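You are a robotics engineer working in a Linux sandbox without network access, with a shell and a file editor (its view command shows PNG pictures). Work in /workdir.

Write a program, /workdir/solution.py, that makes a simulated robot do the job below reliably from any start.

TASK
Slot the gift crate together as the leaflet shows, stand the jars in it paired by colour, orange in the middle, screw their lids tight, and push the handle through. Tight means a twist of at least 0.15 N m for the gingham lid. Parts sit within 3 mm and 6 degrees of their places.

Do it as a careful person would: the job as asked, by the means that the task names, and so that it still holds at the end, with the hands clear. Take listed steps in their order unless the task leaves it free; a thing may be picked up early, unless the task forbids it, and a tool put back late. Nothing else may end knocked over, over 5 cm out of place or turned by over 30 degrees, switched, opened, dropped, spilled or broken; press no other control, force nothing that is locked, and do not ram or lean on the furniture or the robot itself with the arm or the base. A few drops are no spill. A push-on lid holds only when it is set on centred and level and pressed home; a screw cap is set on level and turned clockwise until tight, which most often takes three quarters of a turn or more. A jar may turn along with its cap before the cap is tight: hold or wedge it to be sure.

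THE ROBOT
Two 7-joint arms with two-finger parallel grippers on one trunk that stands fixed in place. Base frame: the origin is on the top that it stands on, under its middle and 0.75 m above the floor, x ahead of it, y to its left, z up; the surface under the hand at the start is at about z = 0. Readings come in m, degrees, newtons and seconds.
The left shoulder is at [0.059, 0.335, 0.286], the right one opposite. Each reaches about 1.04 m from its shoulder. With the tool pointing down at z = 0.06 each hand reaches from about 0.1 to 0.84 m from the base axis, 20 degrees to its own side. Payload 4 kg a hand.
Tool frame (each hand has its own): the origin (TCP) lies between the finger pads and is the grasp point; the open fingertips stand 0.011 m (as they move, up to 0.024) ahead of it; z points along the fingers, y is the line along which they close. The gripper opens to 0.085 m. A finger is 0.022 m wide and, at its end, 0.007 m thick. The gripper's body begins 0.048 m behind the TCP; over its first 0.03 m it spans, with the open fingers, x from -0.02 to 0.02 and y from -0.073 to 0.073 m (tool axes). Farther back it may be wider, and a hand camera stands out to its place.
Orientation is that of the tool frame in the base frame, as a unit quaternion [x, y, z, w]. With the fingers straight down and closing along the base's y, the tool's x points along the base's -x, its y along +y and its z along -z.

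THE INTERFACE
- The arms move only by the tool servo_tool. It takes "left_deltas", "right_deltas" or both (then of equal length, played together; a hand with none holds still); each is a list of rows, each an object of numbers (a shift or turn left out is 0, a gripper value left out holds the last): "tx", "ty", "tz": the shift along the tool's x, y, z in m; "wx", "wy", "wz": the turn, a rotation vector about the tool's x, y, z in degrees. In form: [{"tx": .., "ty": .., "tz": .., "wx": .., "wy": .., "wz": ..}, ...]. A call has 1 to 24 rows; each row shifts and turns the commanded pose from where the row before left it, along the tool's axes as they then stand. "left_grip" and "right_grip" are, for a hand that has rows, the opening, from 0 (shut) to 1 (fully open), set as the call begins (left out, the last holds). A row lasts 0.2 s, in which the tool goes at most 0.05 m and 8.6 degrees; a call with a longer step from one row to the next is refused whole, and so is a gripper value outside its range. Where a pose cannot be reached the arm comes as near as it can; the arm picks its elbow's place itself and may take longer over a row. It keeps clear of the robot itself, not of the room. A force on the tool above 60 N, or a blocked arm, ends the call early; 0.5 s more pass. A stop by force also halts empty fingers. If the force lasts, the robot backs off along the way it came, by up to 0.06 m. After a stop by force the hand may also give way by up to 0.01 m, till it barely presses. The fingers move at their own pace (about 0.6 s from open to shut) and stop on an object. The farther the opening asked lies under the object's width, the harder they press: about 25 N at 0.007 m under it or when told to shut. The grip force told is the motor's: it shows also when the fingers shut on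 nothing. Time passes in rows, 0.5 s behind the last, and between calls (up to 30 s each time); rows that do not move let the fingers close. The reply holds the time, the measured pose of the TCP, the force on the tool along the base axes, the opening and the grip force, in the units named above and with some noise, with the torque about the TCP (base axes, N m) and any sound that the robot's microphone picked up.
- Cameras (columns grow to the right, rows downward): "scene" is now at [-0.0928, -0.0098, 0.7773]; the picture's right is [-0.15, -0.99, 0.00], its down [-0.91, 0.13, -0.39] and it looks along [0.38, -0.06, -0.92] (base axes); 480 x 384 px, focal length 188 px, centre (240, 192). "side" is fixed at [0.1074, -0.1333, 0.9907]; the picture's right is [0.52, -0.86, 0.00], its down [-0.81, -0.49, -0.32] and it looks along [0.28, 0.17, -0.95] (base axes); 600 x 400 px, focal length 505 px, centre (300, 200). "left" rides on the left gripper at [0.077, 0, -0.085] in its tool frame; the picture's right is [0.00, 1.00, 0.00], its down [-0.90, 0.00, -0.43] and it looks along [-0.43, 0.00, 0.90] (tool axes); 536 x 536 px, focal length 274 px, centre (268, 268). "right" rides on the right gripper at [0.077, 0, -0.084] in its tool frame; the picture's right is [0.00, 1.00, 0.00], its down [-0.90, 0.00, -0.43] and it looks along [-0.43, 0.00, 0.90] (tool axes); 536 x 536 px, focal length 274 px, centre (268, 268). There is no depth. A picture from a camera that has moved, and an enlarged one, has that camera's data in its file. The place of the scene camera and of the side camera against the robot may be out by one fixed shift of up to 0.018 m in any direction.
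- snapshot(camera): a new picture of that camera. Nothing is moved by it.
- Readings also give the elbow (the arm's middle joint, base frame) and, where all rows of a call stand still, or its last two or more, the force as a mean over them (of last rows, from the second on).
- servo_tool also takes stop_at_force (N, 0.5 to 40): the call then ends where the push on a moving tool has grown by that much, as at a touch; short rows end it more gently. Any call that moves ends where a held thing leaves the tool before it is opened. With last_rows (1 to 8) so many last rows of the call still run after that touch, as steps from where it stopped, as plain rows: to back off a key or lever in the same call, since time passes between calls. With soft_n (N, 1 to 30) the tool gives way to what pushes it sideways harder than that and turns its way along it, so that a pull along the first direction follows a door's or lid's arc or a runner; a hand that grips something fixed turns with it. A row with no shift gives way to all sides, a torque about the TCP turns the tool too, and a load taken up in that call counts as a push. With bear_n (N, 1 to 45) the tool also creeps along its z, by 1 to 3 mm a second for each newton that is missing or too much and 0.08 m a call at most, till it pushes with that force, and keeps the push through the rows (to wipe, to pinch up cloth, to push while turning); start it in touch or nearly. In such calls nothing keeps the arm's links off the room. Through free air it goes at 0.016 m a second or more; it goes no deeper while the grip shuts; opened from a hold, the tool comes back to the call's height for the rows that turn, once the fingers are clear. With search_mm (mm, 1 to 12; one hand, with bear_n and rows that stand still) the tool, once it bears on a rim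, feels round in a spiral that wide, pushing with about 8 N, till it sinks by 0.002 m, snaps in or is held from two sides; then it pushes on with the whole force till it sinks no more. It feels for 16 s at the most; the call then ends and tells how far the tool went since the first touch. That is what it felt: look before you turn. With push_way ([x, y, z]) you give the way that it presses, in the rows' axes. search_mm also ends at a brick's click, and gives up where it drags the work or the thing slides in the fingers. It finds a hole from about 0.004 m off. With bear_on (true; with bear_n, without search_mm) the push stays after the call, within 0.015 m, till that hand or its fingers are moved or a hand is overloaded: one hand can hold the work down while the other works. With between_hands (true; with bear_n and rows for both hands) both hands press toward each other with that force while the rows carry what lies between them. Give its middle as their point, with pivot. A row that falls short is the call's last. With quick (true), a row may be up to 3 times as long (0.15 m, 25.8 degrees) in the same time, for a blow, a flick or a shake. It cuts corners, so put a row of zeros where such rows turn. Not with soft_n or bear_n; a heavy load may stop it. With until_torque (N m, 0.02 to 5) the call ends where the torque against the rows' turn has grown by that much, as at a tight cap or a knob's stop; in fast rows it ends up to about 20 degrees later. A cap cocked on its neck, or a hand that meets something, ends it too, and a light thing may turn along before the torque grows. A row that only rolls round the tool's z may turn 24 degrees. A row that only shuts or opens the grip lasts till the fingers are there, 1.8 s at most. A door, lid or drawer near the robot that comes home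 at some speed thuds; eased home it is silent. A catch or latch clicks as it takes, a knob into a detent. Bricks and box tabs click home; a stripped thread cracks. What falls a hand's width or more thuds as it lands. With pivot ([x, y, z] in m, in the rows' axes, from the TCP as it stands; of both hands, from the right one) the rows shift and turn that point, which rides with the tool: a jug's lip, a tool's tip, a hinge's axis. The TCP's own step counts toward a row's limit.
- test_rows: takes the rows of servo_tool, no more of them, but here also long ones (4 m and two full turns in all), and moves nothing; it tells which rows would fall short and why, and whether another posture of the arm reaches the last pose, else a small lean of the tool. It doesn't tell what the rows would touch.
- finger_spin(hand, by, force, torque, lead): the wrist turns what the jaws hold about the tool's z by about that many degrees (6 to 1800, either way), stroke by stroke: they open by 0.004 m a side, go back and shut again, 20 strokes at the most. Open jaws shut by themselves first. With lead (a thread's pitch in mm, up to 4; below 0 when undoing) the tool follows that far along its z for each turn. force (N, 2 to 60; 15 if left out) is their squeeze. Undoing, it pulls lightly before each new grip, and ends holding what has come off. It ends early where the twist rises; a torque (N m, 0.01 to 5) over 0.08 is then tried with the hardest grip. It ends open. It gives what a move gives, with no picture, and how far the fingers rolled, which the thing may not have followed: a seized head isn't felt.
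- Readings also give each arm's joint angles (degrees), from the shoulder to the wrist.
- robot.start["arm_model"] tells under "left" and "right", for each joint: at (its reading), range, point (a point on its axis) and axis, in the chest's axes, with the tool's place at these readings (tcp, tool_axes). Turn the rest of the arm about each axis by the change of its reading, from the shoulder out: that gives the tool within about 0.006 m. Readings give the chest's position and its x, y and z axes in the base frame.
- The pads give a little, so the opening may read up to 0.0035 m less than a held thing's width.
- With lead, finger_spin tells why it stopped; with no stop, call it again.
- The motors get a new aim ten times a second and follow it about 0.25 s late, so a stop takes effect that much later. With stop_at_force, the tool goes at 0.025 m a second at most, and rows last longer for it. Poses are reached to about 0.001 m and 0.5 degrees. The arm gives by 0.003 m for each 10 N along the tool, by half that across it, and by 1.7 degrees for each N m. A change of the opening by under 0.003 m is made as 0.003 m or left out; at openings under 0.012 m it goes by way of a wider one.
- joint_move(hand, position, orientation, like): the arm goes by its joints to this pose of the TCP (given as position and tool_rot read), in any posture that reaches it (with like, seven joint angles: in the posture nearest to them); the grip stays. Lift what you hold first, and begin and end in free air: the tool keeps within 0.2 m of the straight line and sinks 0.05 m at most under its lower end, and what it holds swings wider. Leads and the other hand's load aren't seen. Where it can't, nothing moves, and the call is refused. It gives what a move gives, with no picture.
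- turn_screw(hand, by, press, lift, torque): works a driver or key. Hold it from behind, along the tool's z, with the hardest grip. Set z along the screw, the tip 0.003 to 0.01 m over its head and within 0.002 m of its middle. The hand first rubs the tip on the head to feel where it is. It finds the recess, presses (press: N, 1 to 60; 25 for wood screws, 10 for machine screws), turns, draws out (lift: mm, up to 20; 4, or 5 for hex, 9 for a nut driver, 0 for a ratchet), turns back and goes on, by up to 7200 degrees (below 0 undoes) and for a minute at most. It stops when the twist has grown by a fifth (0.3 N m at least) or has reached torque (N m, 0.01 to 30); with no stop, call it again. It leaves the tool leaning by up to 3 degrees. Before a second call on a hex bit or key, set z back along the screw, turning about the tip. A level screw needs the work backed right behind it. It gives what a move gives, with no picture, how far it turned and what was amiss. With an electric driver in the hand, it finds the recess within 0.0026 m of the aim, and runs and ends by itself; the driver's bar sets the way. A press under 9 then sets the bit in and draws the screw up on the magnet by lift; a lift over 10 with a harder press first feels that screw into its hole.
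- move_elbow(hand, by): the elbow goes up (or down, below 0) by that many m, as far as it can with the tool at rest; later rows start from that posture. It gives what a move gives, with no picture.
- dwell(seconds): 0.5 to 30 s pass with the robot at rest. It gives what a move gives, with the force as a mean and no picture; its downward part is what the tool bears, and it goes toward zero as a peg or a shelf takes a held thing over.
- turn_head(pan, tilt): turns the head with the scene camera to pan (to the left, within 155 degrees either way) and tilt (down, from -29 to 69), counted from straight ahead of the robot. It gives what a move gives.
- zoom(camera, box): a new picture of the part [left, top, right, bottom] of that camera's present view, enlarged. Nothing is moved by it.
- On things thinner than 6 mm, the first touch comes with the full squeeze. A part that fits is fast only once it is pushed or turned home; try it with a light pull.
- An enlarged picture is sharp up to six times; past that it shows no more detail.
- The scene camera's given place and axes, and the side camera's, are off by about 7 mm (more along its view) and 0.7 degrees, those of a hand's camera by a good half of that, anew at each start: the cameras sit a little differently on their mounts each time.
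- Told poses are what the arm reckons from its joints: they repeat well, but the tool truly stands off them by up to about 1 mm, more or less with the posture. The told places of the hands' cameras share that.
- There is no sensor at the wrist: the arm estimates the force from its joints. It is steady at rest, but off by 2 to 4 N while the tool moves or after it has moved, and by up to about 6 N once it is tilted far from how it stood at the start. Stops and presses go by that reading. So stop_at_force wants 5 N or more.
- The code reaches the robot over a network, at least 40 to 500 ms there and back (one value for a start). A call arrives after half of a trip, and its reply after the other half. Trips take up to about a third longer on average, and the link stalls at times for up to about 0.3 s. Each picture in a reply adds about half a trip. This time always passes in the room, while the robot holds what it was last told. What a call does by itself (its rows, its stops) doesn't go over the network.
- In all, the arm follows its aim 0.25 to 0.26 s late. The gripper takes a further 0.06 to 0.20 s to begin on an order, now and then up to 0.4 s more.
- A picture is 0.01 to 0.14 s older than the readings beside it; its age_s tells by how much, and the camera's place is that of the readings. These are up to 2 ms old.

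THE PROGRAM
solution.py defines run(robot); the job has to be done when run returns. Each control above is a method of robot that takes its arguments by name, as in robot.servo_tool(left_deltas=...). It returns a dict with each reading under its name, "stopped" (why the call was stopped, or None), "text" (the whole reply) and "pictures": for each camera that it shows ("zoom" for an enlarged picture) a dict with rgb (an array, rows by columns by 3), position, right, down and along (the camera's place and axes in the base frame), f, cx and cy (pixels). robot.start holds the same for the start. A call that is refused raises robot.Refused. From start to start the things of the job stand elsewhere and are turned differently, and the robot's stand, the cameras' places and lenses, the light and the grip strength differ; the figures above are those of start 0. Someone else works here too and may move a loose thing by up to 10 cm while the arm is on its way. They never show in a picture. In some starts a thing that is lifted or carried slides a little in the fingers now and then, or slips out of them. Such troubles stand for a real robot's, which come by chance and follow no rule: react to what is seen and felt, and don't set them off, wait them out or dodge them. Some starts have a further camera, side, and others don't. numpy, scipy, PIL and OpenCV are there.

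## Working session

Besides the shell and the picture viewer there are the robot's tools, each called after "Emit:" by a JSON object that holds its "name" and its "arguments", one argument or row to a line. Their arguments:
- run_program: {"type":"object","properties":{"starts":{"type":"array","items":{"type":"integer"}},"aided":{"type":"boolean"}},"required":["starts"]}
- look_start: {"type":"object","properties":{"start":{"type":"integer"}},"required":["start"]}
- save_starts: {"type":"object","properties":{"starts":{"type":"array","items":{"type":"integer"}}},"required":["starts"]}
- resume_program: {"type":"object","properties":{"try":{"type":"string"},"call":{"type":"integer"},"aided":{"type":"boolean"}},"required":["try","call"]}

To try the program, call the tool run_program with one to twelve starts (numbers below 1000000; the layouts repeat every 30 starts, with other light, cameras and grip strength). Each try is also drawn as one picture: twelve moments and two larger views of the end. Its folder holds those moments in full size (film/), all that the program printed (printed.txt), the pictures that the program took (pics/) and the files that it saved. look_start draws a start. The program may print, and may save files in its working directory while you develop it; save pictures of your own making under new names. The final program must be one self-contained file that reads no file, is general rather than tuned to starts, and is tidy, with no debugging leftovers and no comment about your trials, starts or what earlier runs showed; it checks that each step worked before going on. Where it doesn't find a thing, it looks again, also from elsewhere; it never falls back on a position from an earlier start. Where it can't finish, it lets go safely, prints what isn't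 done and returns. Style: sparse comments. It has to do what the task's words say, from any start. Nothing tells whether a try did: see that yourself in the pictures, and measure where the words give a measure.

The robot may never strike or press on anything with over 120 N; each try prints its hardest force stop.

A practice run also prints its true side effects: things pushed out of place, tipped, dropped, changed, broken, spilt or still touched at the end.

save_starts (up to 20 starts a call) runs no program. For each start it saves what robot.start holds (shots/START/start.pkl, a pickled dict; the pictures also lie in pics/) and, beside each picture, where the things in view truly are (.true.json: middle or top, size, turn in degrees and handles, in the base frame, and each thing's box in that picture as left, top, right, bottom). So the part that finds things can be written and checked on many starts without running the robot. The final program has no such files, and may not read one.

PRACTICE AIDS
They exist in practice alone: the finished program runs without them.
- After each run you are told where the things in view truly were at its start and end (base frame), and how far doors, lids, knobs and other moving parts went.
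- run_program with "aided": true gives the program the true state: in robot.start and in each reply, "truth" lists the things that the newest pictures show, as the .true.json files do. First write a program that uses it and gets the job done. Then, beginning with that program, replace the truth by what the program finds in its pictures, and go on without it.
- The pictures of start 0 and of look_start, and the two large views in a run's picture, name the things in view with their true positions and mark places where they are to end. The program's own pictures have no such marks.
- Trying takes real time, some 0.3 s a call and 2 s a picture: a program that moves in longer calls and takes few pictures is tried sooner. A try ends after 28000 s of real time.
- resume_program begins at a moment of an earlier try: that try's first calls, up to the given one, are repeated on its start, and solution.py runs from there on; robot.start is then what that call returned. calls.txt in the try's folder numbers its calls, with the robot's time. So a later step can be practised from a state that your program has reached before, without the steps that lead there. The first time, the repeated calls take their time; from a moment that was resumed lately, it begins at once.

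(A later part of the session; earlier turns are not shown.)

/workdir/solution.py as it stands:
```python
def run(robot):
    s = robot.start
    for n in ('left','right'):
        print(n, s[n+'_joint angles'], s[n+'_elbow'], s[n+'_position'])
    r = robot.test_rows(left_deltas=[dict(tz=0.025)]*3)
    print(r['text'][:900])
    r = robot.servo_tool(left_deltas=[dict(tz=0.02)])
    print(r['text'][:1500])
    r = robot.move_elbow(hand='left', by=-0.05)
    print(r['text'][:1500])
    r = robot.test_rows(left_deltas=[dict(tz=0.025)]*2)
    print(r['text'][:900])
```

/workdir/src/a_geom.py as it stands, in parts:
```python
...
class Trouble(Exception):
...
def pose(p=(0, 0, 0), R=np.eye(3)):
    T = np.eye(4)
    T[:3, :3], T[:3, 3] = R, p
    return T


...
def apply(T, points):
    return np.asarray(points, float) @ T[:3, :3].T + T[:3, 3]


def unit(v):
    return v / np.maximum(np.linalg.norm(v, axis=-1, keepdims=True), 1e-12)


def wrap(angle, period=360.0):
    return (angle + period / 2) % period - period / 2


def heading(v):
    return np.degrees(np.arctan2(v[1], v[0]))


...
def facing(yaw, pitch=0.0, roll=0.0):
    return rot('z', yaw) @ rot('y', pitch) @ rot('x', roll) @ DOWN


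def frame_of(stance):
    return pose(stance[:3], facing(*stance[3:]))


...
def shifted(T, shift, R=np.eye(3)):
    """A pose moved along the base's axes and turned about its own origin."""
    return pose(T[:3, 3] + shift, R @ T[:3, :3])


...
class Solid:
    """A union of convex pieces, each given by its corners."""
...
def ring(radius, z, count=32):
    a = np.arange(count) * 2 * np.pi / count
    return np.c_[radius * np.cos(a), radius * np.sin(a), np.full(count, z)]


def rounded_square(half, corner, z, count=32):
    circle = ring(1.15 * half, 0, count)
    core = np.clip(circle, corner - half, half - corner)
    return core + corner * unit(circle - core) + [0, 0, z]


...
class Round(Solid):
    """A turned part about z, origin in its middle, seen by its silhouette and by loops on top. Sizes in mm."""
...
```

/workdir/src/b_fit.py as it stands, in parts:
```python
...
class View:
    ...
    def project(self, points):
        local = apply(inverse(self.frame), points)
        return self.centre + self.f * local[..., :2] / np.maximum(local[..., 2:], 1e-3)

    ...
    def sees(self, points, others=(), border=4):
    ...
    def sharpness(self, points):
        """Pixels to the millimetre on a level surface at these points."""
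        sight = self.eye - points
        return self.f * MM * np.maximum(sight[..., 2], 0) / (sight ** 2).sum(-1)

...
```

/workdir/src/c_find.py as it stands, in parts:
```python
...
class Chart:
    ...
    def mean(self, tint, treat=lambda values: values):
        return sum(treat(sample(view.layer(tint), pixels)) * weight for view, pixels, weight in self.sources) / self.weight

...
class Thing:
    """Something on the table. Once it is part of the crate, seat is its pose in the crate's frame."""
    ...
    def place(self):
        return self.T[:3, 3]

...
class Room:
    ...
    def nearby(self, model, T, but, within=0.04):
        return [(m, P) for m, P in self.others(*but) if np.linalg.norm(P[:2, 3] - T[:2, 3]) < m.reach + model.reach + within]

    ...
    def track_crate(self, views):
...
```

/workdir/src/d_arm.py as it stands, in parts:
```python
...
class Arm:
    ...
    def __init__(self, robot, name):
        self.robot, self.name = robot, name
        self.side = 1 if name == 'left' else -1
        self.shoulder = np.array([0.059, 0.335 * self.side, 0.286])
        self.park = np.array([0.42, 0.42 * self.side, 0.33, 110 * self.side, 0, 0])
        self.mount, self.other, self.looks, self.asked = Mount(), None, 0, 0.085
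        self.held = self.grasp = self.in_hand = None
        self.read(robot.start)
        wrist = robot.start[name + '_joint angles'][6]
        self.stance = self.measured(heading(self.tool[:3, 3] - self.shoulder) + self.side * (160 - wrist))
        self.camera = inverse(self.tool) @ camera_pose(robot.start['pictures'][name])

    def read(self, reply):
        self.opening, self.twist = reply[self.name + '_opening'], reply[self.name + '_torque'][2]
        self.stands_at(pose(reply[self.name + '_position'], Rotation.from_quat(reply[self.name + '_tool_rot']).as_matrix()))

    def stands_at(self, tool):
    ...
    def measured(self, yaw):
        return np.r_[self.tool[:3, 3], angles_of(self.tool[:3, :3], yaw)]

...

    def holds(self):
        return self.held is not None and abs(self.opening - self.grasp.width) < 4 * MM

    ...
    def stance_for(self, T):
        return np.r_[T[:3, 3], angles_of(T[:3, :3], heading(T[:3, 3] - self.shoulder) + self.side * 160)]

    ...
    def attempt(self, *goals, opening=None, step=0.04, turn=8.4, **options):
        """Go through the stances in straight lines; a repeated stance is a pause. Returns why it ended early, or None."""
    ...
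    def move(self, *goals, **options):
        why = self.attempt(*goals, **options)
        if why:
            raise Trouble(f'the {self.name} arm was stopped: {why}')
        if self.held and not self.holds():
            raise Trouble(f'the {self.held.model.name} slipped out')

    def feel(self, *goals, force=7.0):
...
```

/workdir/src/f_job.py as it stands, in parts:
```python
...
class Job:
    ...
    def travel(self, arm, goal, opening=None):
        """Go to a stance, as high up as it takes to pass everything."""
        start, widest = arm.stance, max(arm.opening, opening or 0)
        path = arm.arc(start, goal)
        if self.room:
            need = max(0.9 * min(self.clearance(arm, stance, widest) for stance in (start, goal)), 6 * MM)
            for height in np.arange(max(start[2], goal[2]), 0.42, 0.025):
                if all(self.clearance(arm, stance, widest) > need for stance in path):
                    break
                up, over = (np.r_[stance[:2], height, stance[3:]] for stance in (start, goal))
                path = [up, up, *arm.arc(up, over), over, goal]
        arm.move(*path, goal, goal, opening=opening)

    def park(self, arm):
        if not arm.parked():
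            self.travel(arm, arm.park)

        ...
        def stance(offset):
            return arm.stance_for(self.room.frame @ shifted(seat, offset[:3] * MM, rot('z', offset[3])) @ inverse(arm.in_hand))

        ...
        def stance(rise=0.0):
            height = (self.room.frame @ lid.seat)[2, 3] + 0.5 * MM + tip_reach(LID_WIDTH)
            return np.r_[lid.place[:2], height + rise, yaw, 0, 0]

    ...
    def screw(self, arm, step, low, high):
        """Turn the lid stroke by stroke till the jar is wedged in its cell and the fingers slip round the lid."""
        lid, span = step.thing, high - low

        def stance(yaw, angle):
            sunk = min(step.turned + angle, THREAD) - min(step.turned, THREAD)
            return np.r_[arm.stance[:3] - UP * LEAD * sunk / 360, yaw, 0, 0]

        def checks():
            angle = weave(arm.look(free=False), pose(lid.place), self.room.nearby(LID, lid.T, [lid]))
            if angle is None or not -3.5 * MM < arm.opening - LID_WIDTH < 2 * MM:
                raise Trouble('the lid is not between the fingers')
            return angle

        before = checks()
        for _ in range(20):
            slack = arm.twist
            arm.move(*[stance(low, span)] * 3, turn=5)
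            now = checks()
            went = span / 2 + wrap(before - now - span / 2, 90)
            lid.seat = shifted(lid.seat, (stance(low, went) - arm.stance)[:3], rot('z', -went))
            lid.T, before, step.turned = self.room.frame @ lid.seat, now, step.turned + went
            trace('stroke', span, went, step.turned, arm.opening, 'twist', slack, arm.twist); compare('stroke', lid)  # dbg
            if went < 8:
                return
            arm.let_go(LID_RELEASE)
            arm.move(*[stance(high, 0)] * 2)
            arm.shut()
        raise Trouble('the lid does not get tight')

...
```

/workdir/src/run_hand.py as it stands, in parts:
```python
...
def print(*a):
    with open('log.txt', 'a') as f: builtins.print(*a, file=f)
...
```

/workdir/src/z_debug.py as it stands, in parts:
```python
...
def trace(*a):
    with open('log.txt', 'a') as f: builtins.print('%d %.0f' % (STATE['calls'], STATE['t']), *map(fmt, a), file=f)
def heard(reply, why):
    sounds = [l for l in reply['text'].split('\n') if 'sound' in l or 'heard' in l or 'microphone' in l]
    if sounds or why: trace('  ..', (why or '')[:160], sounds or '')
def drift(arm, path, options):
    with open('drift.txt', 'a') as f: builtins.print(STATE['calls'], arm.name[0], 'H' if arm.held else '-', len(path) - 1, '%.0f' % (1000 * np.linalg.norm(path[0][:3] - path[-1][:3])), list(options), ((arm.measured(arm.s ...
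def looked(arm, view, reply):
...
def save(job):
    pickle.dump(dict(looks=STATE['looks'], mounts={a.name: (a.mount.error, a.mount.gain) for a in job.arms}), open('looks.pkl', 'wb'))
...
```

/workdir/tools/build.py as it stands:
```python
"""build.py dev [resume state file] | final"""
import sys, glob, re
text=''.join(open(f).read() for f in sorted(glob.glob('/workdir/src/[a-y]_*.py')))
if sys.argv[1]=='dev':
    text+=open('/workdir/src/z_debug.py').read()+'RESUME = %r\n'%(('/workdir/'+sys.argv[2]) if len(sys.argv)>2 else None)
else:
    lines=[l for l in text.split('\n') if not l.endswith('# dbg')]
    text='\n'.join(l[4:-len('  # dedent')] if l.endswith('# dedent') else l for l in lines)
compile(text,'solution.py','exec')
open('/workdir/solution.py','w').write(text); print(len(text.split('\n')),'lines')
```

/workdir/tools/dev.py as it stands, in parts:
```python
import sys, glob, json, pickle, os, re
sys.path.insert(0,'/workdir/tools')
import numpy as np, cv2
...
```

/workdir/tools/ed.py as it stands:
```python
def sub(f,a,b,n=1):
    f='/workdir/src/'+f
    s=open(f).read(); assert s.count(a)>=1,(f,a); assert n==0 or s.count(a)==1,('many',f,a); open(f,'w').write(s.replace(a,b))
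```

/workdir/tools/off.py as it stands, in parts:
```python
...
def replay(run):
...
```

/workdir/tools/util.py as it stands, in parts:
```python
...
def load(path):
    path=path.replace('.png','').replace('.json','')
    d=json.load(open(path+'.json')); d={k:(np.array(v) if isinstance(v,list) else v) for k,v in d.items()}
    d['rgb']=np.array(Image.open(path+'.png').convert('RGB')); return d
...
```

Emit:
{"name": "resume_program", "arguments": {
  "try": "runs/020_start4",
  "call": 465
}}

```text
start 4: the program ran to its end; ended at 874 s after 4 calls; force stops 0; side effects: none; picture: runs/021_start4/film.png
truly, at the start (base frame, m): crate end middle [0.348, 0.22, 0.072], turned -90.0 degrees; crate side middle [0.515, 0.27, 0.028], turned -90.0 degrees; short divider middle [0.455, 0.07, 0.024], turned -90.0 degrees; crate end middle [0.292, 0.22, 0.072], turned -90.0 degrees; crate side middle [0.463, 0.27, 0.028], turned -90.0 degrees; short divider middle [0.455, -0.07, 0.024], turned -90.0 degrees; long divider middle [0.408, 0.27, 0.024], turned -90.0 degrees; little cherry jam jar middle [0.513, -0.17, 0.035], turned -90.0 degrees; little cherry jam jar middle [0.437, -0.25, 0.035], turned -90.0 degrees; little apricot jam jar middle [0.533, -0.238, 0.035], turned -67.0 degrees; little apricot jam jar middle [0.437, -0.33, 0.035], turned -90.0 degrees; little grape jam jar middle [0.513, -0.33, 0.035], turned -90.0 degrees; little grape jam jar middle [0.437, -0.17, 0.035], turned -90.0 degrees; crate handle middle [0.515, 0.0, 0.023], turned 0.0 degrees; gingham lid middle [0.36, -0.155, 0.015], turned -143.0 degrees; gingham lid middle [0.196, -0.176, 0.006], turned 12.0 degrees
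truly, at the end (base frame, m): crate end middle [0.34, -0.084, 0.073], turned 180.0 degrees; crate side middle [0.285, 0.0, 0.04], turned -91.0 degrees; short divider middle [0.341, 0.027, 0.036], turned -3.0 degrees; crate end middle [0.343, 0.084, 0.073], turned 180.0 degrees; crate side middle [0.398, 0.0, 0.04], turned -91.0 degrees; short divider middle [0.342, -0.029, 0.036], turned 180.0 degrees; long divider middle [0.342, -0.001, 0.036], turned 91.0 degrees; little cherry jam jar middle [0.369, 0.054, 0.047], turned -98.0 degrees; little cherry jam jar middle [0.313, 0.056, 0.047], turned -90.0 degrees; little apricot jam jar middle [0.369, -0.002, 0.047], turned -93.0 degrees; little apricot jam jar middle [0.314, 0.001, 0.047], turned 180.0 degrees; little grape jam jar middle [0.369, -0.057, 0.047], turned 0.0 degrees; little grape jam jar middle [0.313, -0.055, 0.047], turned 89.0 degrees; crate handle middle [0.515, 0.0, 0.023], turned 0.0 degrees; gingham lid middle [0.369, 0.054, 0.071], turned 67.0 degrees; gingham lid middle [0.196, -0.176, 0.006], turned 12.0 degrees
left [175.3, -48.5, 97.9, 116.5, 53.8, 67.1, -16.5] [0.3709, 0.343, 0.5692] [0.3114, 0.0568, 0.1426]
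right [34.7, 12.2, 60.9, 94.5, -10.8, 79.6, 97.7] [0.1431, -0.2828, 0.6961] [0.4197, -0.4204, 0.3286]
left hand would fall short: row 1, 2, 3 (row 1: joint 1 at its end (1 is at the shoulder); short by 0.009 m and 0.0 degrees; another posture of the arm reaches the last pose)
time_s: 872.0
left_position: [0.3129, 0.0569, 0.133]
left_tool_rot: [0.739, -0.674, 0.002, 0.0]
left_force: [-1.1, -0.4, 0.1]
left_torque: [0.04, -0.13, 0.01]
left_opening: 0.0516
left_gripper_force: 0.0
left_joint angles: [175.4, -57.4, 90.9, 117.0, 60.8, 75.0, -23.6]
left_elbow: [0.4109, 0.347, 0.5178]
left hand out of reach, approached as far as the arm can: row 1 (row 1: joint 1 at its end (1 is at the shoulder); short by 0.01 m and 0.0 degrees)
right_position: [0.4197, -0.4204, 0.3287]
right_tool_rot: [0.819, 0.574, 0.0, 0.001]
right_force: [0.8, 0.4, 0.5]
right_torque: [-0.07, 0.35, -0.04]
right_opening: 0.0484
right_gripper_force: 0.0
right_joint angles: [34.8, 12.2, 60.9, 94.5, -10.8, 79.6, 97.7]
right_elbow: [0.1431, -0.2828, 0.6961]
left joints allow a turn about the tool's z of: [200.0, -150.0]
chest position: [-0.0001, -0.0, 0.2858]
chest axes: [[1.0, 0.0, 0.0], [0.0, 1.0, 0.0], [0.0, 0.0, 1.0]]
head pan, tilt: [5.0, 61.0]
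time_s: 873.3
left_position: [0.3127, 0.057, 0.133]
left_tool_rot: [0.739, -0.674, 0.002, 0.0]
left_force: [-2.5, -0.8, -0.9]
left_torque: [-0.01, -0.21, 0.03]
left_opening: 0.0516
left_gripper_force: 0.1
left_joint angles: [175.3, -58.0, 90.3, 117.1, 61.2, 75.6, -24.0]
left_elbow: [0.4129, 0.347, 0.5141]
left hand out of reach, approached as far as the arm can: row 1
right_position: [0.4197, -0.4204, 0.3286]
right_tool_rot: [0.819, 0.574, 0.0, 0.0]
right_force: [0.8, 0.4, 0.4]
right_torque: [-0.05, 0.34, -0.04]
right_opening: 0.0484
right_gripper_force: 0.1
right_joint angles: [34.7, 12.2, 60.9, 94.5, -10.8, 79.6, 97.7]
right_elbow: [0.1431, -0.2828, 0.6961]
chest position: [-0.0001, -0.0, 0.2858]
chest axes: [[1.0, 0.0, 0.0], [0.0, 1.0, 0.0], [0.0, 0.0, 1.0]]
head pan, tilt: [5.0, 61.0]
left hand would fall short: row 1, 2 (row 1: joint 1 at its end (1 is at the shoulder); short by 0.02 m and 0.0 degrees; another posture of the arm reaches the last pose)
```

```bash
cd /workdir; cat > /tmp/e1.py <<'EOF'
import sys; sys.path.insert(0,'/workdir/tools')
from ed import sub
sub('d_arm.py',"""        wrist = robot.start[name + '_joint angles'][6]
        self.stance = self.measured(heading(self.tool[:3, 3] - self.shoulder) + self.side * (160 - wrist))
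""","""        self.stance = self.measured(heading(self.tool[:3, 3] - self.shoulder) + self.side * (160 - self.joints[6]))
""")
sub('d_arm.py',"""reply[self.name + '_torque'][2]
""","""reply[self.name + '_torque'][2]
        self.joints = np.array(reply[self.name + '_joint angles'])
""")
sub('d_arm.py',"""    def holds(self):""","""    def wound_up(self):
        \"\"\"True when the elbow has passed over the shoulder and left the first joint turned the wrong way round.\"\"\"
        return self.joints[1] < 0 and abs(self.joints[0]) > 100

    def unwind(self):
        like = np.r_[wrap(self.joints[0] + 180), -self.joints[1], wrap(self.joints[2] + 180), self.joints[3:]]
        turn = Rotation.from_matrix(facing(*self.stance[3:])).as_quat()
        self.read(self.robot.joint_move(hand=self.name, position=self.stance[:3].tolist(), orientation=turn.tolist(), like=like.tolist()))
        trace('unwound', self.name, like, self.joints)  # dbg

    def holds(self):""")
sub('f_job.py',"""        \"\"\"Go to a stance, as high up as it takes to pass everything.\"\"\"
        start, widest = arm.stance, max(arm.opening, opening or 0)
""","""        \"\"\"Go to a stance, by way of the parking place if the arm has to be unwound.\"\"\"
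        why = None if arm.wound_up() else arm.attempt(*self.route(arm, goal, opening), opening=opening)
        if arm.wound_up():
            arm.attempt(*self.route(arm, np.r_[arm.park[:3], arm.stance_for(frame_of(arm.park))[3], arm.stance[4:]], opening), opening=opening)
            arm.unwind()
            why = arm.attempt(*self.route(arm, goal, opening))
        arm.check(why)

    def route(self, arm, goal, opening):
        \"\"\"The way to a stance, as high up as it takes to pass everything.\"\"\"
        start, widest = arm.stance, max(arm.opening, opening or 0)
""")
sub('f_job.py',"np.r_[arm.park[:3], arm.stance_for(frame_of(arm.park))[3], arm.stance[4:]]","arm.park")
sub('f_job.py',"        arm.move(*path, goal, goal, opening=opening)\n","        return [*path, goal, goal]\n")
sub('d_arm.py',"""        why = self.attempt(*goals, **options)
        if why:
            raise""","""        self.check(self.attempt(*goals, **options))

    def check(self, why):
        if why:
            raise""")
sub('d_arm.py',"""        if self.held and not self.holds():
            raise Trouble(f'the {self.held.model.name} slipped out')
        return why is not None""","""        self.check(None)
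        return why is not None""")
sub('z_debug.py',"* [1e3, 1e3, 1e3, 1, 1, 1]).round(1), file=f)","* [1e3, 1e3, 1e3, 1, 1, 1]).round(1), arm.joints.round(), file=f)")
sub('z_debug.py',"(why or '')[:160], sounds or '')","(why or '')[:100], sounds or '', [l[:200] for l in reply['text'].split('\\n') if 'out of reach' in l] or '')")
sub('f_job.py',"            if went < 8:\n","            if went < 8 or (went < span - 10 and arm.twist > 0.2):\n")
EOF
python3 /tmp/e1.py && python3 tools/build.py dev runs/020_start4/state14.pkl
```

```text
1901 lines
```

Emit:
{"name": "resume_program", "arguments": {
  "try": "runs/020_start4",
  "call": 437,
  "aided": true
}}

```text
start 4: the program ran to its end; ended at 1131 s after 163 calls; force stops 0; side effects: none; picture: runs/022_start4/film.png
truly, at the start (base frame, m): crate end middle [0.348, 0.22, 0.072], turned -90.0 degrees; crate side middle [0.515, 0.27, 0.028], turned -90.0 degrees; short divider middle [0.455, 0.07, 0.024], turned -90.0 degrees; crate end middle [0.292, 0.22, 0.072], turned -90.0 degrees; crate side middle [0.463, 0.27, 0.028], turned -90.0 degrees; short divider middle [0.455, -0.07, 0.024], turned -90.0 degrees; long divider middle [0.408, 0.27, 0.024], turned -90.0 degrees; little cherry jam jar middle [0.513, -0.17, 0.035], turned -90.0 degrees; little cherry jam jar middle [0.437, -0.25, 0.035], turned -90.0 degrees; little apricot jam jar middle [0.533, -0.238, 0.035], turned -67.0 degrees; little apricot jam jar middle [0.437, -0.33, 0.035], turned -90.0 degrees; little grape jam jar middle [0.513, -0.33, 0.035], turned -90.0 degrees; little grape jam jar middle [0.437, -0.17, 0.035], turned -90.0 degrees; crate handle middle [0.515, 0.0, 0.023], turned 0.0 degrees;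 gingham lid middle [0.36, -0.155, 0.015], turned -143.0 degrees; gingham lid middle [0.196, -0.176, 0.006], turned 12.0 degrees
truly, at the end (base frame, m): crate end middle [0.342, -0.077, 0.073], turned 175.0 degrees; crate side middle [0.294, 0.012, 0.04], turned -96.0 degrees; short divider middle [0.352, 0.035, 0.036], turned -3.0 degrees; crate end middle [0.358, 0.09, 0.073], turned 175.0 degrees; crate side middle [0.406, 0.002, 0.04], turned -96.0 degrees; short divider middle [0.346, -0.021, 0.036], turned 174.0 degrees; long divider middle [0.349, 0.007, 0.036], turned 84.0 degrees; little cherry jam jar middle [0.384, 0.061, 0.047], turned -95.0 degrees; little cherry jam jar middle [0.327, 0.065, 0.047], turned -97.0 degrees; little apricot jam jar middle [0.377, 0.006, 0.047], turned -103.0 degrees; little apricot jam jar middle [0.322, 0.009, 0.047], turned 174.0 degrees; little grape jam jar middle [0.373, -0.053, 0.047], turned -4.0 degrees; little grape jam jar middle [0.316, -0.047, 0.047], turned 85.0 degrees; crate handle middle [0.515, 0.0, 0.023], turned 0.0 degrees; gingham lid middle [0.384, 0.061, 0.071], turned 69.0 degrees; gingham lid middle [0.196, -0.176, 0.006], turned 12.0 degrees
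lid on a apricot jar: the crate is not where it was
lid on a apricot jar: the crate is not where it was
lid on a apricot jar: the crate is not where it was
lid on a apricot jar: the crate is not where it was
lid on a apricot jar: the crate is not where it was
lid on a apricot jar: the crate is not where it was
lid on a apricot jar: the crate is not where it was
Stopped: the lid on a apricot jar would not go in
Not done: lid on a apricot jar, lid on a apricot jar, lid on a grape jar, lid on a grape jar, handle
```

```bash
cd /workdir; grep -v "plan\|held\|stroke lid" runs/022_start4/log.txt | cut -c1-220 | head -90; grep " l " runs/022_start4/drift.txt | head -8
```

```text
437 0 === step 14 lid on a cherry jar real 88
439 829 unwound left [ -67.5   49.4 -111.3   94.3   46.7  103.2   30.3] [ -64.6   47.1 -106.    91.3   45.8  100.8   32.7]
443 834 seen lid [ 361.2 -249.3   14.5] y0.06 tilt 0.0
446 839 seen lid [ 361.4 -249.1   14.5] y0.10 tilt 0.0
450 849 grip lid 0.0412 0.042
455 857 crate 0.7759 [342.    0.6   1.5] y-0.76
458 860 crate 0.7527 [341.6   1.    1.4] y-0.72
460 865   .. stopped in row 9 (right hand): the force on the tool changed by as much as was asked; the commanded   
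460 865 lowered 0 0 0.004035
460 865 lowered lid [314.5  58.7  78.3] y29.45 tilt 0.7
463 868 crate 0.7323 [341.8   1.3   1.3] y-0.72
465 872   .. stopped in row 9 (right hand): the force on the tool changed by as much as was asked; the commanded   
465 872 lowered 0 0 0.003653
465 872 lowered lid [313.7  58.1  77.8] y29.47 tilt 0.8
469 876 crate 0.8145 [342.    0.6   1.8] y-0.70
469 876 placed 0.78 lid [312.9  56.7  73.8] y30.85 tilt 0.7
469 876 placed [-1.4989 -1.3531 -0.8745] (0.002201 1.871)
469 876 spans left ((49 100) (253 262))
469 876 spans right ((-106 -82))
472 888 crate 0.7014 [341.9  -0.7   0.9] y-0.89
472 888 lid before 0.86 lid [313.1  55.9  72.5] y30.50 tilt 0.7
478 897 stroke 47 46.5 46.5 0.0416 twist 0.05 0.05
483 906 stroke 47 46.5 93 0.0412 twist -0.16 0.03
488 916 stroke 47 46.5 139.5 0.0416 twist 0 0.07
493 925 stroke 47 46.5 186 0.0412 twist 0.11 0.06
498 934 stroke 47 22.5 208.5 0.0416 twist 0.16 0.33
503 941 crate 0.6533 [341.2  -0.5   1. ] y-0.58
503 941 screwed 0.84 lid [314.   57.2  70. ] y-153.89 tilt 0.3
503 941 jar 0.89 jar err [ 2.4 -0.5 -0. ] true [0.313 0.057 0.047] yaw -4.0/-94.0 tilt 0.0/0
503 941 === step 15 lid on a apricot jar real 185
507 953 seen lid [ 361.8 -329.1   14.5] y0.07 tilt 0.0
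510 957 seen lid [ 361.8 -329.    14.5] y0.16 tilt 0.0
514 967 grip lid 0.0416 0.042
519 975 crate 0.7498 [342.    1.    0.8] y-0.61
522 979 crate 0.6787 [341.8   1.7   0.7] y-0.61
524 984   .. stopped in row 9 (right hand): the force on the tool changed by as much as was asked; the commanded   
524 984 lowered 0 0 0.004161
524 984 lowered lid [370.8   2.   78.2] y44.25 tilt 0.6
527 986 crate 0.6705 [341.7   1.5   0.6] y-0.61
529 991   .. stopped in row 10 (right hand): the force on the tool changed by as much as was asked; the commanded  
529 991 lowered 0 0 0.002999
529 991 lowered lid [370.3   0.5  76.9] y44.25 tilt 0.8
533 996 crate 0.7505 [341.9   1.3   0.7] y-0.64
533 996 placed 0.90 lid [369.8  -0.6  73.7] y45.48 tilt 0.9
533 996 placed [-0.2371 -2.5223 -0.482 ] (0.002579 1.633)
533 996 spans left ((-37 263))
533 996 spans right ((-263 37))
535 1000 crate 0.7232 [341.    1.5   0.9] y-0.62
535 1000 lid before 0.82 lid [368.6  -0.9  73.1] y45.40 tilt 0.2
541 1010 stroke 62 61.5 61.5 0.0416 twist -0.08 -0.01
546 1021 stroke 62 61.5 123 0.0412 twist 0 0.04
551 1031 stroke 62 61.5 184.5 0.0416 twist -0.09 0.17
556 1042 stroke 62 19.5 204 0.0416 twist 0.1 0.17
561 1052 stroke 62 6 210 0.0408 twist -0.11 0.36
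566 1059 crate 0.429 [344.6   8.6   1.1] y-1.69
566 1059 TROUBLE the crate is not where it was
569 1066 spans left ((-37 263))
569 1066 spans right ((-263 37))
571 1069 crate 0.4295 [341.5   1.9  -0.1] y-0.22
571 1069 TROUBLE the crate is not where it was
574 1076 spans left ((-37 263))
574 1076 spans right ((-263 37))
576 1079 crate 0.4204 [345.1   8.9  -0.6] y-1.04
576 1079 TROUBLE the crate is not where it was
579 1086 spans left ((-37 263))
579 1086 spans right ((-263 37))
581 1089 crate 0.4237 [345.3   8.7  -0.6] y-1.05
581 1089 TROUBLE the crate is not where it was
584 1096 spans left ((-37 263))
584 1096 spans right ((-263 37))
586 1099 crate 0.4485 [345.6   8.7  -0.4] y-1.44
586 1099 TROUBLE the crate is not where it was
589 1106 spans left ((-37 263))
589 1106 spans right ((-263 37))
591 1109 crate 0.4333 [345.5   8.6  -0.8] y-1.27
591 1109 TROUBLE the crate is not where it was
594 1116 spans left ((-37 263))
594 1116 spans right ((-263 37))
596 1120 crate 0.4297 [345.3   8.5  -0.7] y-1.41
596 1120 TROUBLE the crate is not where it was
600 1131 === end real 329
438 l - 23 415 [] [ 0.1 -0.5  0.  -0.3 -0.2 -0. ] [112. -49.  69.  94.  47. 103.  30.]
440 l - 3 0 [] [-0.2 -0.1  0.1 -0.  -0.1  0.1] [ -65.   47. -106.   91.   46.  101.   33.]
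471 l - 23 423 ['left_grip'] [-1.3  0.3 -0.3  0.1 -0.2 -0. ] [  1.  44. -74. 113.  49.  63. -15.]
472 l - 0 0 ['look'] [-0.5  0.1 -0.1  0.   0.   0. ] [  1.  44. -74. 113.  49.  63. -15.]
473 l - 2 25 [] [-0.3  0.  -0.1  0.1 -0.2  0.1] [  3.  46. -71. 115.  52.  60. -17.]
474 l - 6 20 ['stop_at_force'] [-0.3  0.  -0.3  0.1 -0.2 -0. ] [  4.  48. -68. 116.  55.  57. -19.]
475 l - 2 0 ['left_grip'] [-0.2  0.  -0.1  0.1 -0.2 -0. ] [  4.  48. -68. 116.  55.  57. -19.]
476 l - 0 0 ['look'] [ 0.2 -0.2 -0.1  0.   0.   0.1] [  4.  48. -68. 116.  55.  57. -19.]
```

View /workdir/runs/022_start4/film.png

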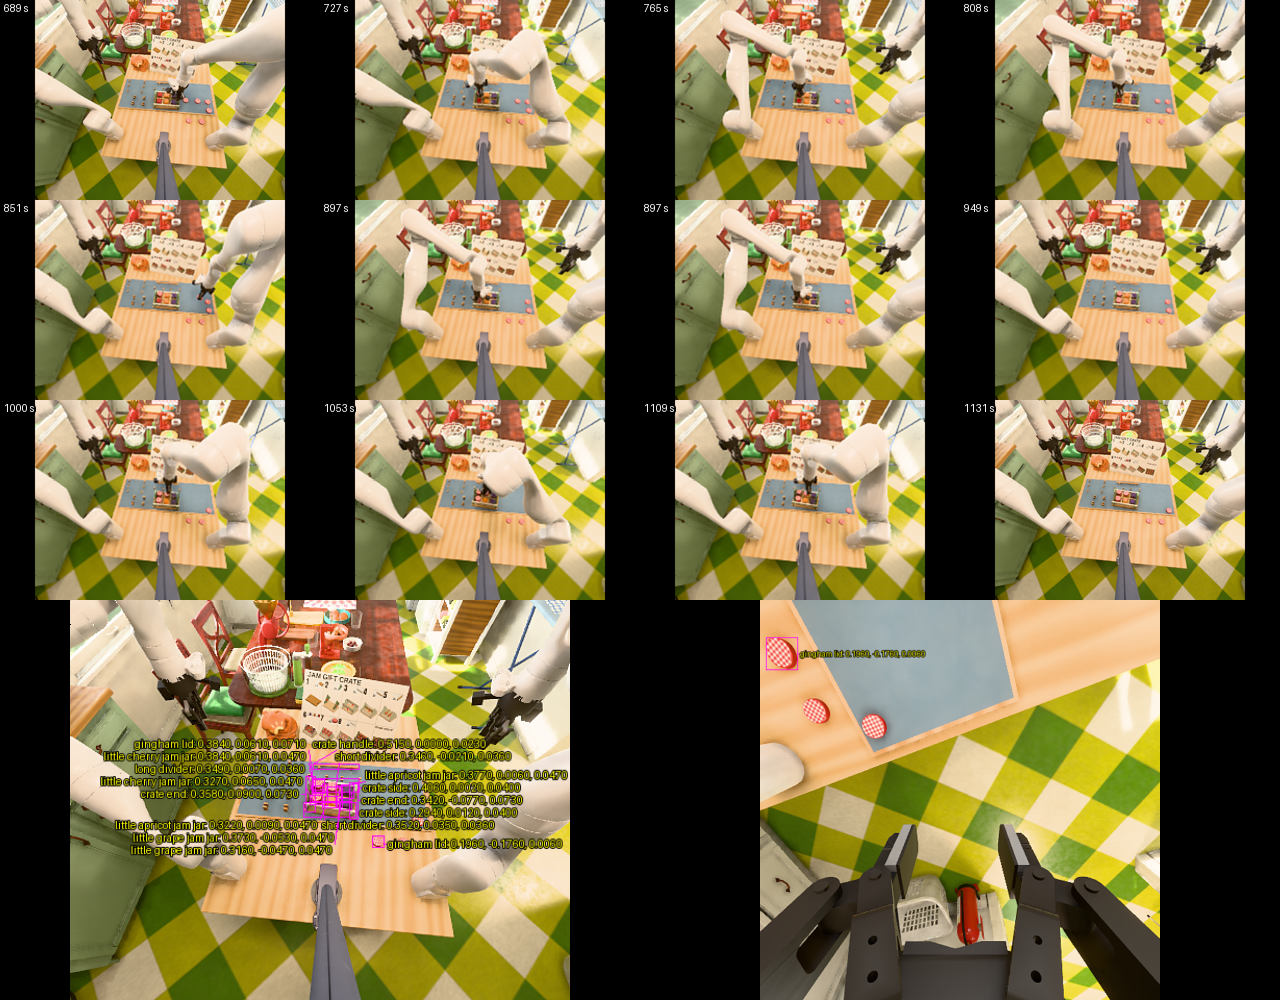

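```bash
cd /workdir; cat > tools/t2.py <<'EOF'
from off import *
views=replay('runs/022_start4')
class R(Room):
    def __init__(s,d):
        s.frame=d['frame']; s.things=[]
        for name,T,score,jam,seat in d['things']:
            t=Thing(S.MODELS[name],T,score); t.jam,t.seat=jam,seat; s.things.append(t)
ims=[]
for v in views:
    room=R(v.info['things'])
    if v.info['held'] and v.info['held'][0]=='lid':
        held=min((t for t in room.things if t.model is LID),key=lambda t:np.linalg.norm(t.place-v.tool[:3,3]))
        room.track_crate([v])
        jar=min((t for t in room.things if t.model is JAR),key=lambda t:np.linalg.norm(t.place[:2]-held.place[:2]))
        T,sc=fit(JAR,jar.T,[v],(2.5,2.5,0,0,0,6),(5,4,3,2,1.5,1.5),room.nearby(JAR,jar.T,[jar]))
        tr=min((t for t in v.info['truth'] if 'jar' in t['name']),key=lambda t:np.linalg.norm(t['centre']-jar.place))
        print(v.call,'%.2f'%sc,(jar.place*1000).round(1),(T[:3,3]*1000).round(1),'%.1f'%heading(T[:3,0]),tr['centre'],tr['yaw'], 'lid',(held.place*1000).round(1))
        ims.append(v.rgb.astype(np.uint8))
from PIL import Image
Image.fromarray(np.vstack([np.hstack(ims[:3]),np.hstack(ims[3:6])])).save('v/m.png')
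EOF
python3 tools/t2.py 2>&1 | grep -v "^crate"
```

```text
455 0.70 [314.5  57.7  47.1] [314.2  56.7  47.1] 3.5 [0.313, 0.056, 0.047] -89.0 lid [315.6  45.4 149. ]
458 0.67 [314.2  58.1  47. ] [313.3  56.4  47. ] 3.2 [0.313, 0.056, 0.047] -89.0 lid [314.5  46.6 110.1]
463 0.55 [314.4  58.4  46.9] [314.2  57.3  46.9] -0.2 [0.313, 0.056, 0.047] -90.0 lid [313.8  48.2 109. ]
519 0.64 [370.    1.4  47. ] [369.8   1.2  47. ] -2.4 [0.369, -0.002, 0.047] -93.0 lid [368.6  -1.1 149.1]
522 0.75 [369.9   2.2  46.8] [369.6   2.4  46.8] -2.5 [0.369, -0.002, 0.047] -93.0 lid [370.1   2.6 109.4]
527 0.64 [369.8   2.   46.7] [369.5   2.3  46.7] -2.6 [0.369, -0.002, 0.047] -93.0 lid [370.4   2.1 108.7]
```

View /workdir/v/m.png

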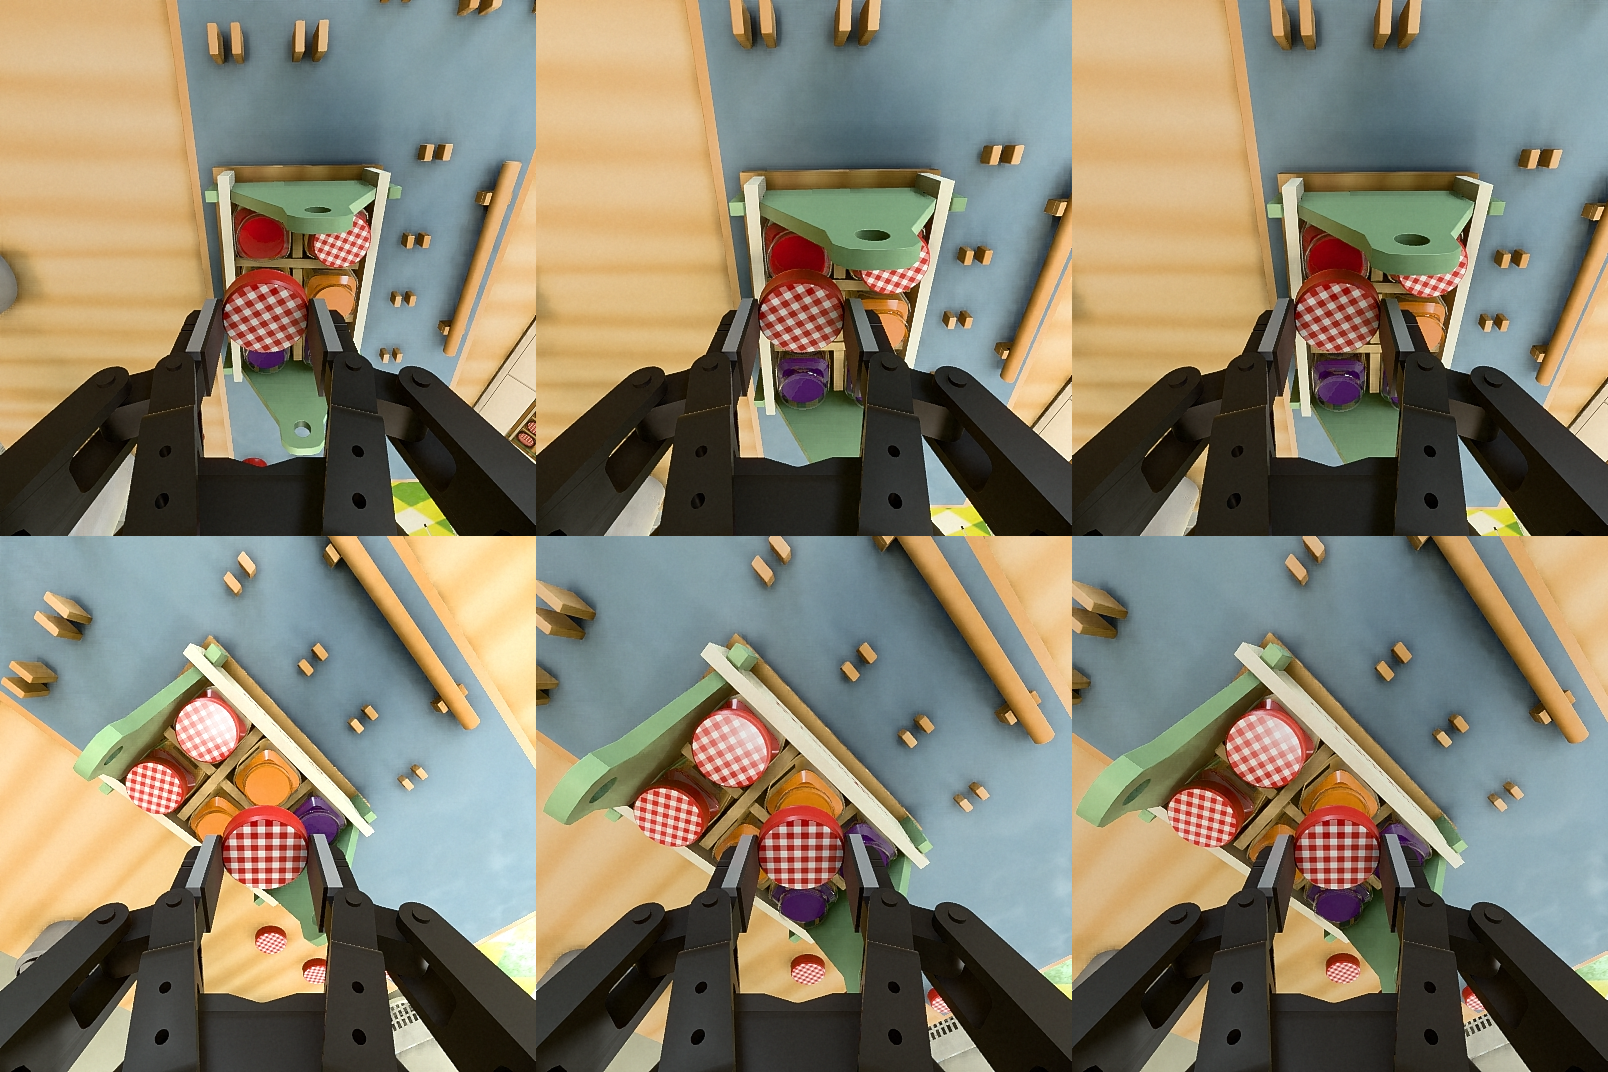

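```bash
cd /workdir; cat >> tools/off.py <<'EOF'
class R(Room):
    def __init__(s,d,state=None):
        s.frame=d['frame']; s.things=[]
        if state:
            st=pickle.load(open(state,'rb')); s.__dict__.update(st['rest'])
            s.fixtures=[Thing(Solid(p),T) for p,T in st['fixtures']]; s.leaflet=s.fixtures[2] if len(s.fixtures)>2 else None
        for name,T,score,jam,seat in d['things']:
            t=Thing(S.MODELS[name],T,score); t.jam,t.seat=jam,seat; s.things.append(t)
from PIL import Image
def crop(v,centre,half=45,k=5,marks=()):
    c=np.round(v.project(np.asarray(centre))).astype(int); im=cv2.copyMakeBorder(v.rgb.astype(np.uint8),300,300,300,300,0)
    im=cv2.resize(im[300+c[1]-half:300+c[1]+half,300+c[0]-half:300+c[0]+half],None,fx=k,fy=k,interpolation=cv2.INTER_CUBIC)
    for pts,col in marks:
        for p in (v.project(pts)-c+half+0.5)*k-0.5: cv2.circle(im,(int(round(p[0])),int(round(p[1]))),1,col,-1)
    return im
def sheet(ims,n=4,path='v/m.png'):
    ims=list(ims); ims+=[ims[0]*0]*(-len(ims)%n)
    Image.fromarray(np.vstack([np.hstack(ims[i:i+n]) for i in range(0,len(ims),n)])).save(path)
EOF
cat > tools/t2.py <<'EOF'
from off import *
views=replay('runs/022_start4')
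ims=[]
for v in views:
    if v.call in (455,519,522,533):
        for t in v.info['truth']:
            if 'jar' in t['name'] and (t['centre'][1]<0.02 and t['centre'][0]>.34 or v.call==455 and t['centre'][1]>0.02 and t['centre'][0]<.34):
                T=pose(np.array(t['centre'])+[.001,.001,0.0008],rot('z',t['yaw']))
                if v.sees(apply(T,ring(.016,.021))).mean()<0.6: continue
                m=[(apply(T,ring(.018,.026,24)),(0,255,0)),(apply(T,ring(.0164,.0214,24)),(0,255,255)),(apply(T,rounded_square(20.5,7,10,32)*MM),(0,0,0))]
                ims+= [crop(v,T[:3,3]+[0,0,.02],50,4),crop(v,T[:3,3]+[0,0,.02],50,4,m)]
sheet(ims[:12])
EOF
python3 tools/t2.py 2>&1 | grep -v "^crate"
```

```text
(no output)
```

View /workdir/v/m.png

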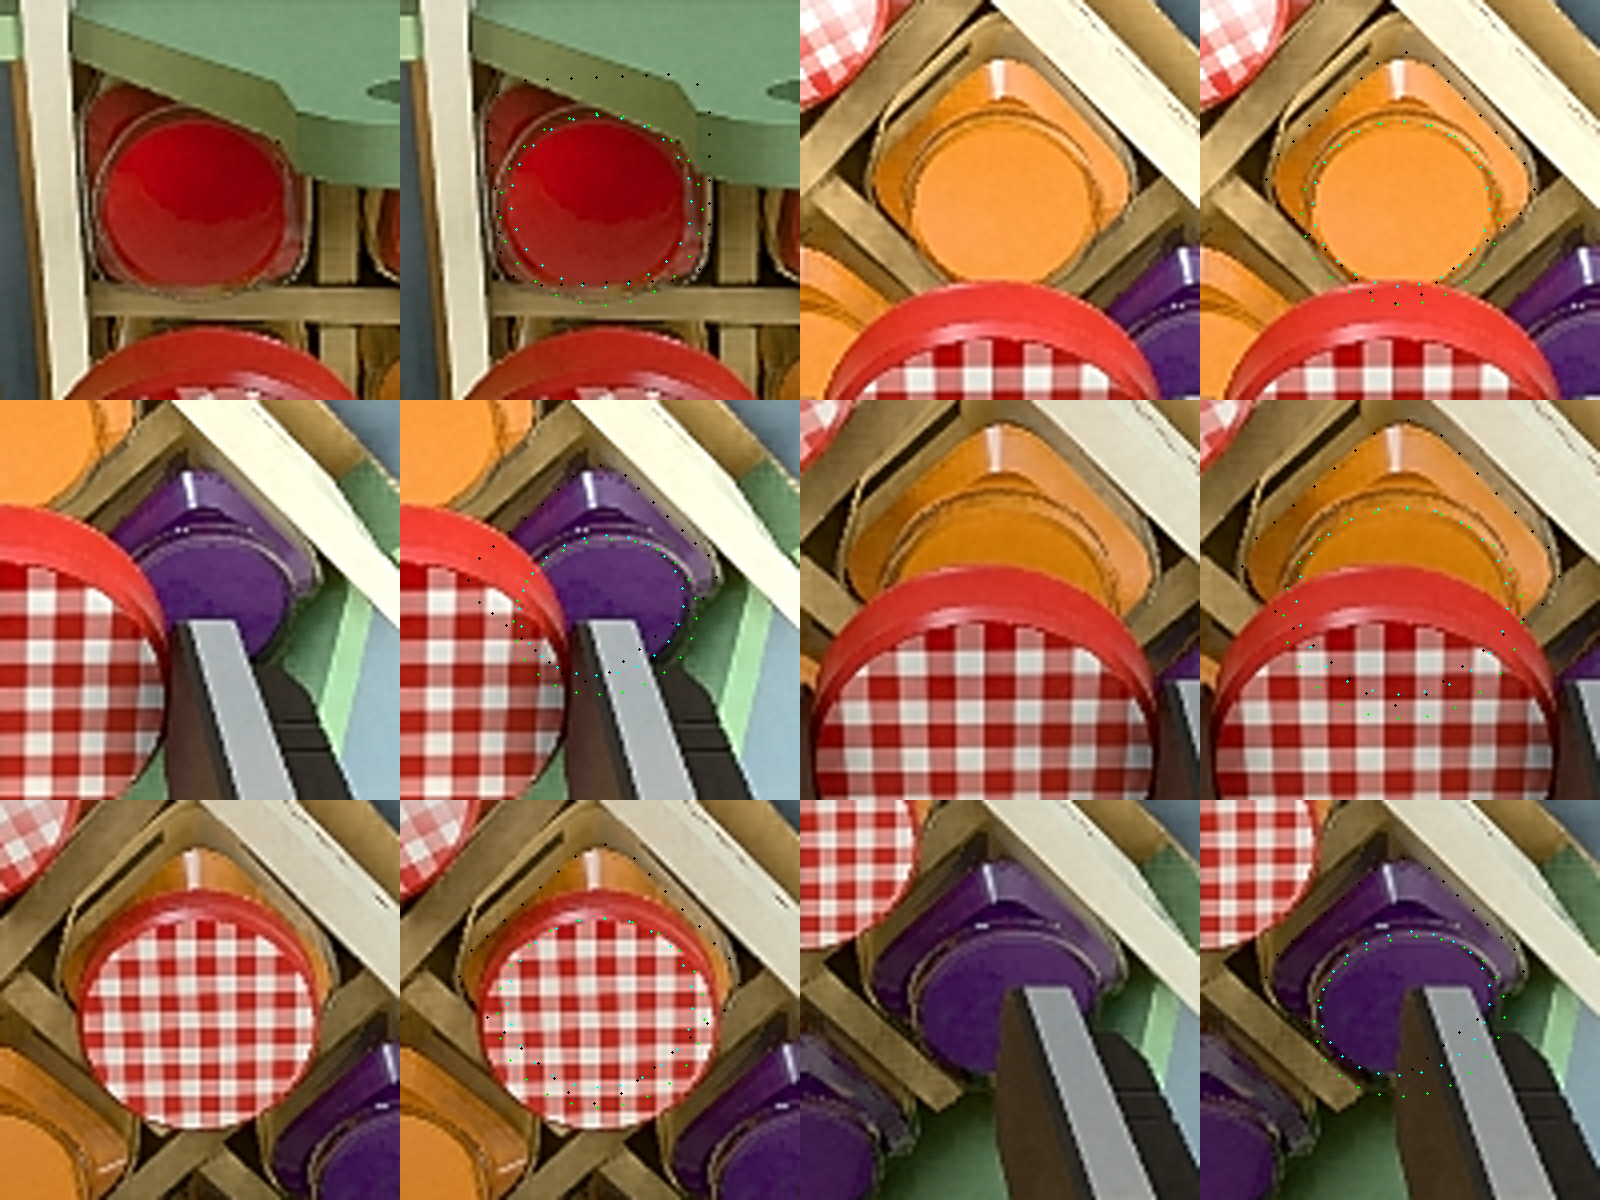

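```bash
cd /workdir; cat > tools/t2.py <<'EOF'
from off import *
import itertools
data=[]
for run in ('runs/022_start4','runs/018_start4'):
  for v in replay(run):
    if not v.info['things'] or v.info['arm']!='right' or (run[5:8]=='018' and v.call>445) or (run[5:8]=='022' and v.call>540): continue
    room=R(v.info['things'])
    for t in v.info['truth']:
        if 'jar' in t['name'] and abs(t['centre'][2]-.047)<.002:
            T=pose(np.array(t['centre'])+[.0005,.001,0.0005],rot('z',t['yaw']))
            jar=min((t for t in room.things if t.model is JAR),key=lambda t:np.linalg.norm(t.place-T[:3,3]))
            near=room.nearby(JAR,T,[jar])
            vis=v.sees(apply(T,ring(.0164,.0214)),near).mean()
            if vis>0.6 and v.sharpness(T[:3,3]+[0,0,.02])>1.1: data.append((v,T,near,vis,t['name'].split()[1]))
print(len(data))
pieces=[p/MM for p in JAR.pieces]; scr=np.vstack([ring(18.5, 14, 16), ring(18.5, 20, 16)])
def test(name,M):
    out=[]
    for v,T,near,vis,jam in data:
        fits=[fit(M,shifted(T,s+[.001,-.0007,0]),[v],(3,3,0,0,0,6),(4,3,2,1.5,1.5),near) for s in np.vstack([[0,0,0],ring(.003,0,6)])]
        F,sc=max(fits,key=lambda f:f[1]); d=(F-T)[:2,3]*1000; to=unit((v.eye-T[:3,3])[:2])
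        out.append((d@to,d@[-to[1],to[0]],wrap(heading(F[:3,0])-heading(T[:3,0]),90),sc,vis))
    out=np.array(out)
    for sel in (out[:,4]>.9,out[:,4]<=.9):
        o=out[sel]; print(name,len(o),'mean',o.mean(0).round(2),'sd',o.std(0).round(2),'n>1.5',(np.hypot(o[:,0],o[:,1])>1.5).sum())
    return out
test('now',JAR)
test('disc',Round('jar',pieces,shade,loops=[(ring(16.4,21.4,36),0)],folds=4))
for half,z in ((19.5,10),(20,9),(19.5,11),(20,8)):
    test(f'sq{half},{z}',Round('jar',pieces,shade,loops=[(ring(16.4,21.4,36),0),(rounded_square(half,6.5,z,32),0)],screen=scr,folds=4))
EOF
python3 tools/t2.py 2>&1 | grep -v "^crate"
```

```text
56
now 47 mean [0.3  0.13 0.38 0.78 1.  ] sd [0.53 0.57 0.79 0.06 0.  ] n>1.5 1
now 9 mean [ 0.61  0.83 -0.29  0.73  0.75] sd [1.14 0.41 0.95 0.1  0.08] n>1.5 2
disc 47 mean [0.43 0.02 0.1  0.8  1.  ] sd [0.53 0.63 0.93 0.07 0.  ] n>1.5 3
disc 9 mean [ 0.15  0.59 -0.    0.73  0.75] sd [1.12 0.75 0.   0.11 0.08] n>1.5 2
sq19.5,10 47 mean [ 0.59  0.02 -0.56  0.68  1.  ] sd [0.55 0.7  2.25 0.05 0.  ] n>1.5 6
sq19.5,10 9 mean [-0.09  0.96  0.55  0.68  0.75] sd [1.1  0.69 2.95 0.07 0.08] n>1.5 4
sq20,9 47 mean [0.41 0.03 0.24 0.74 1.  ] sd [0.57 0.54 0.8  0.07 0.  ] n>1.5 1
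sq20,9 9 mean [0.2  1.07 0.3  0.71 0.75] sd [1.14 0.66 1.77 0.09 0.08] n>1.5 4
sq19.5,11 47 mean [ 0.79  0.15 -0.35  0.67  1.  ] sd [0.73 0.72 2.2  0.05 0.  ] n>1.5 12
sq19.5,11 9 mean [0.43 0.5  0.43 0.68 0.75] sd [0.95 0.57 2.33 0.07 0.08] n>1.5 3
sq20,8 47 mean [0.36 0.09 0.39 0.71 1.  ] sd [0.45 0.64 1.06 0.06 0.  ] n>1.5 2
sq20,8 9 mean [-0.19  1.17  1.2   0.7   0.75] sd [0.78 0.42 2.65 0.08 0.08] n>1.5 4
```

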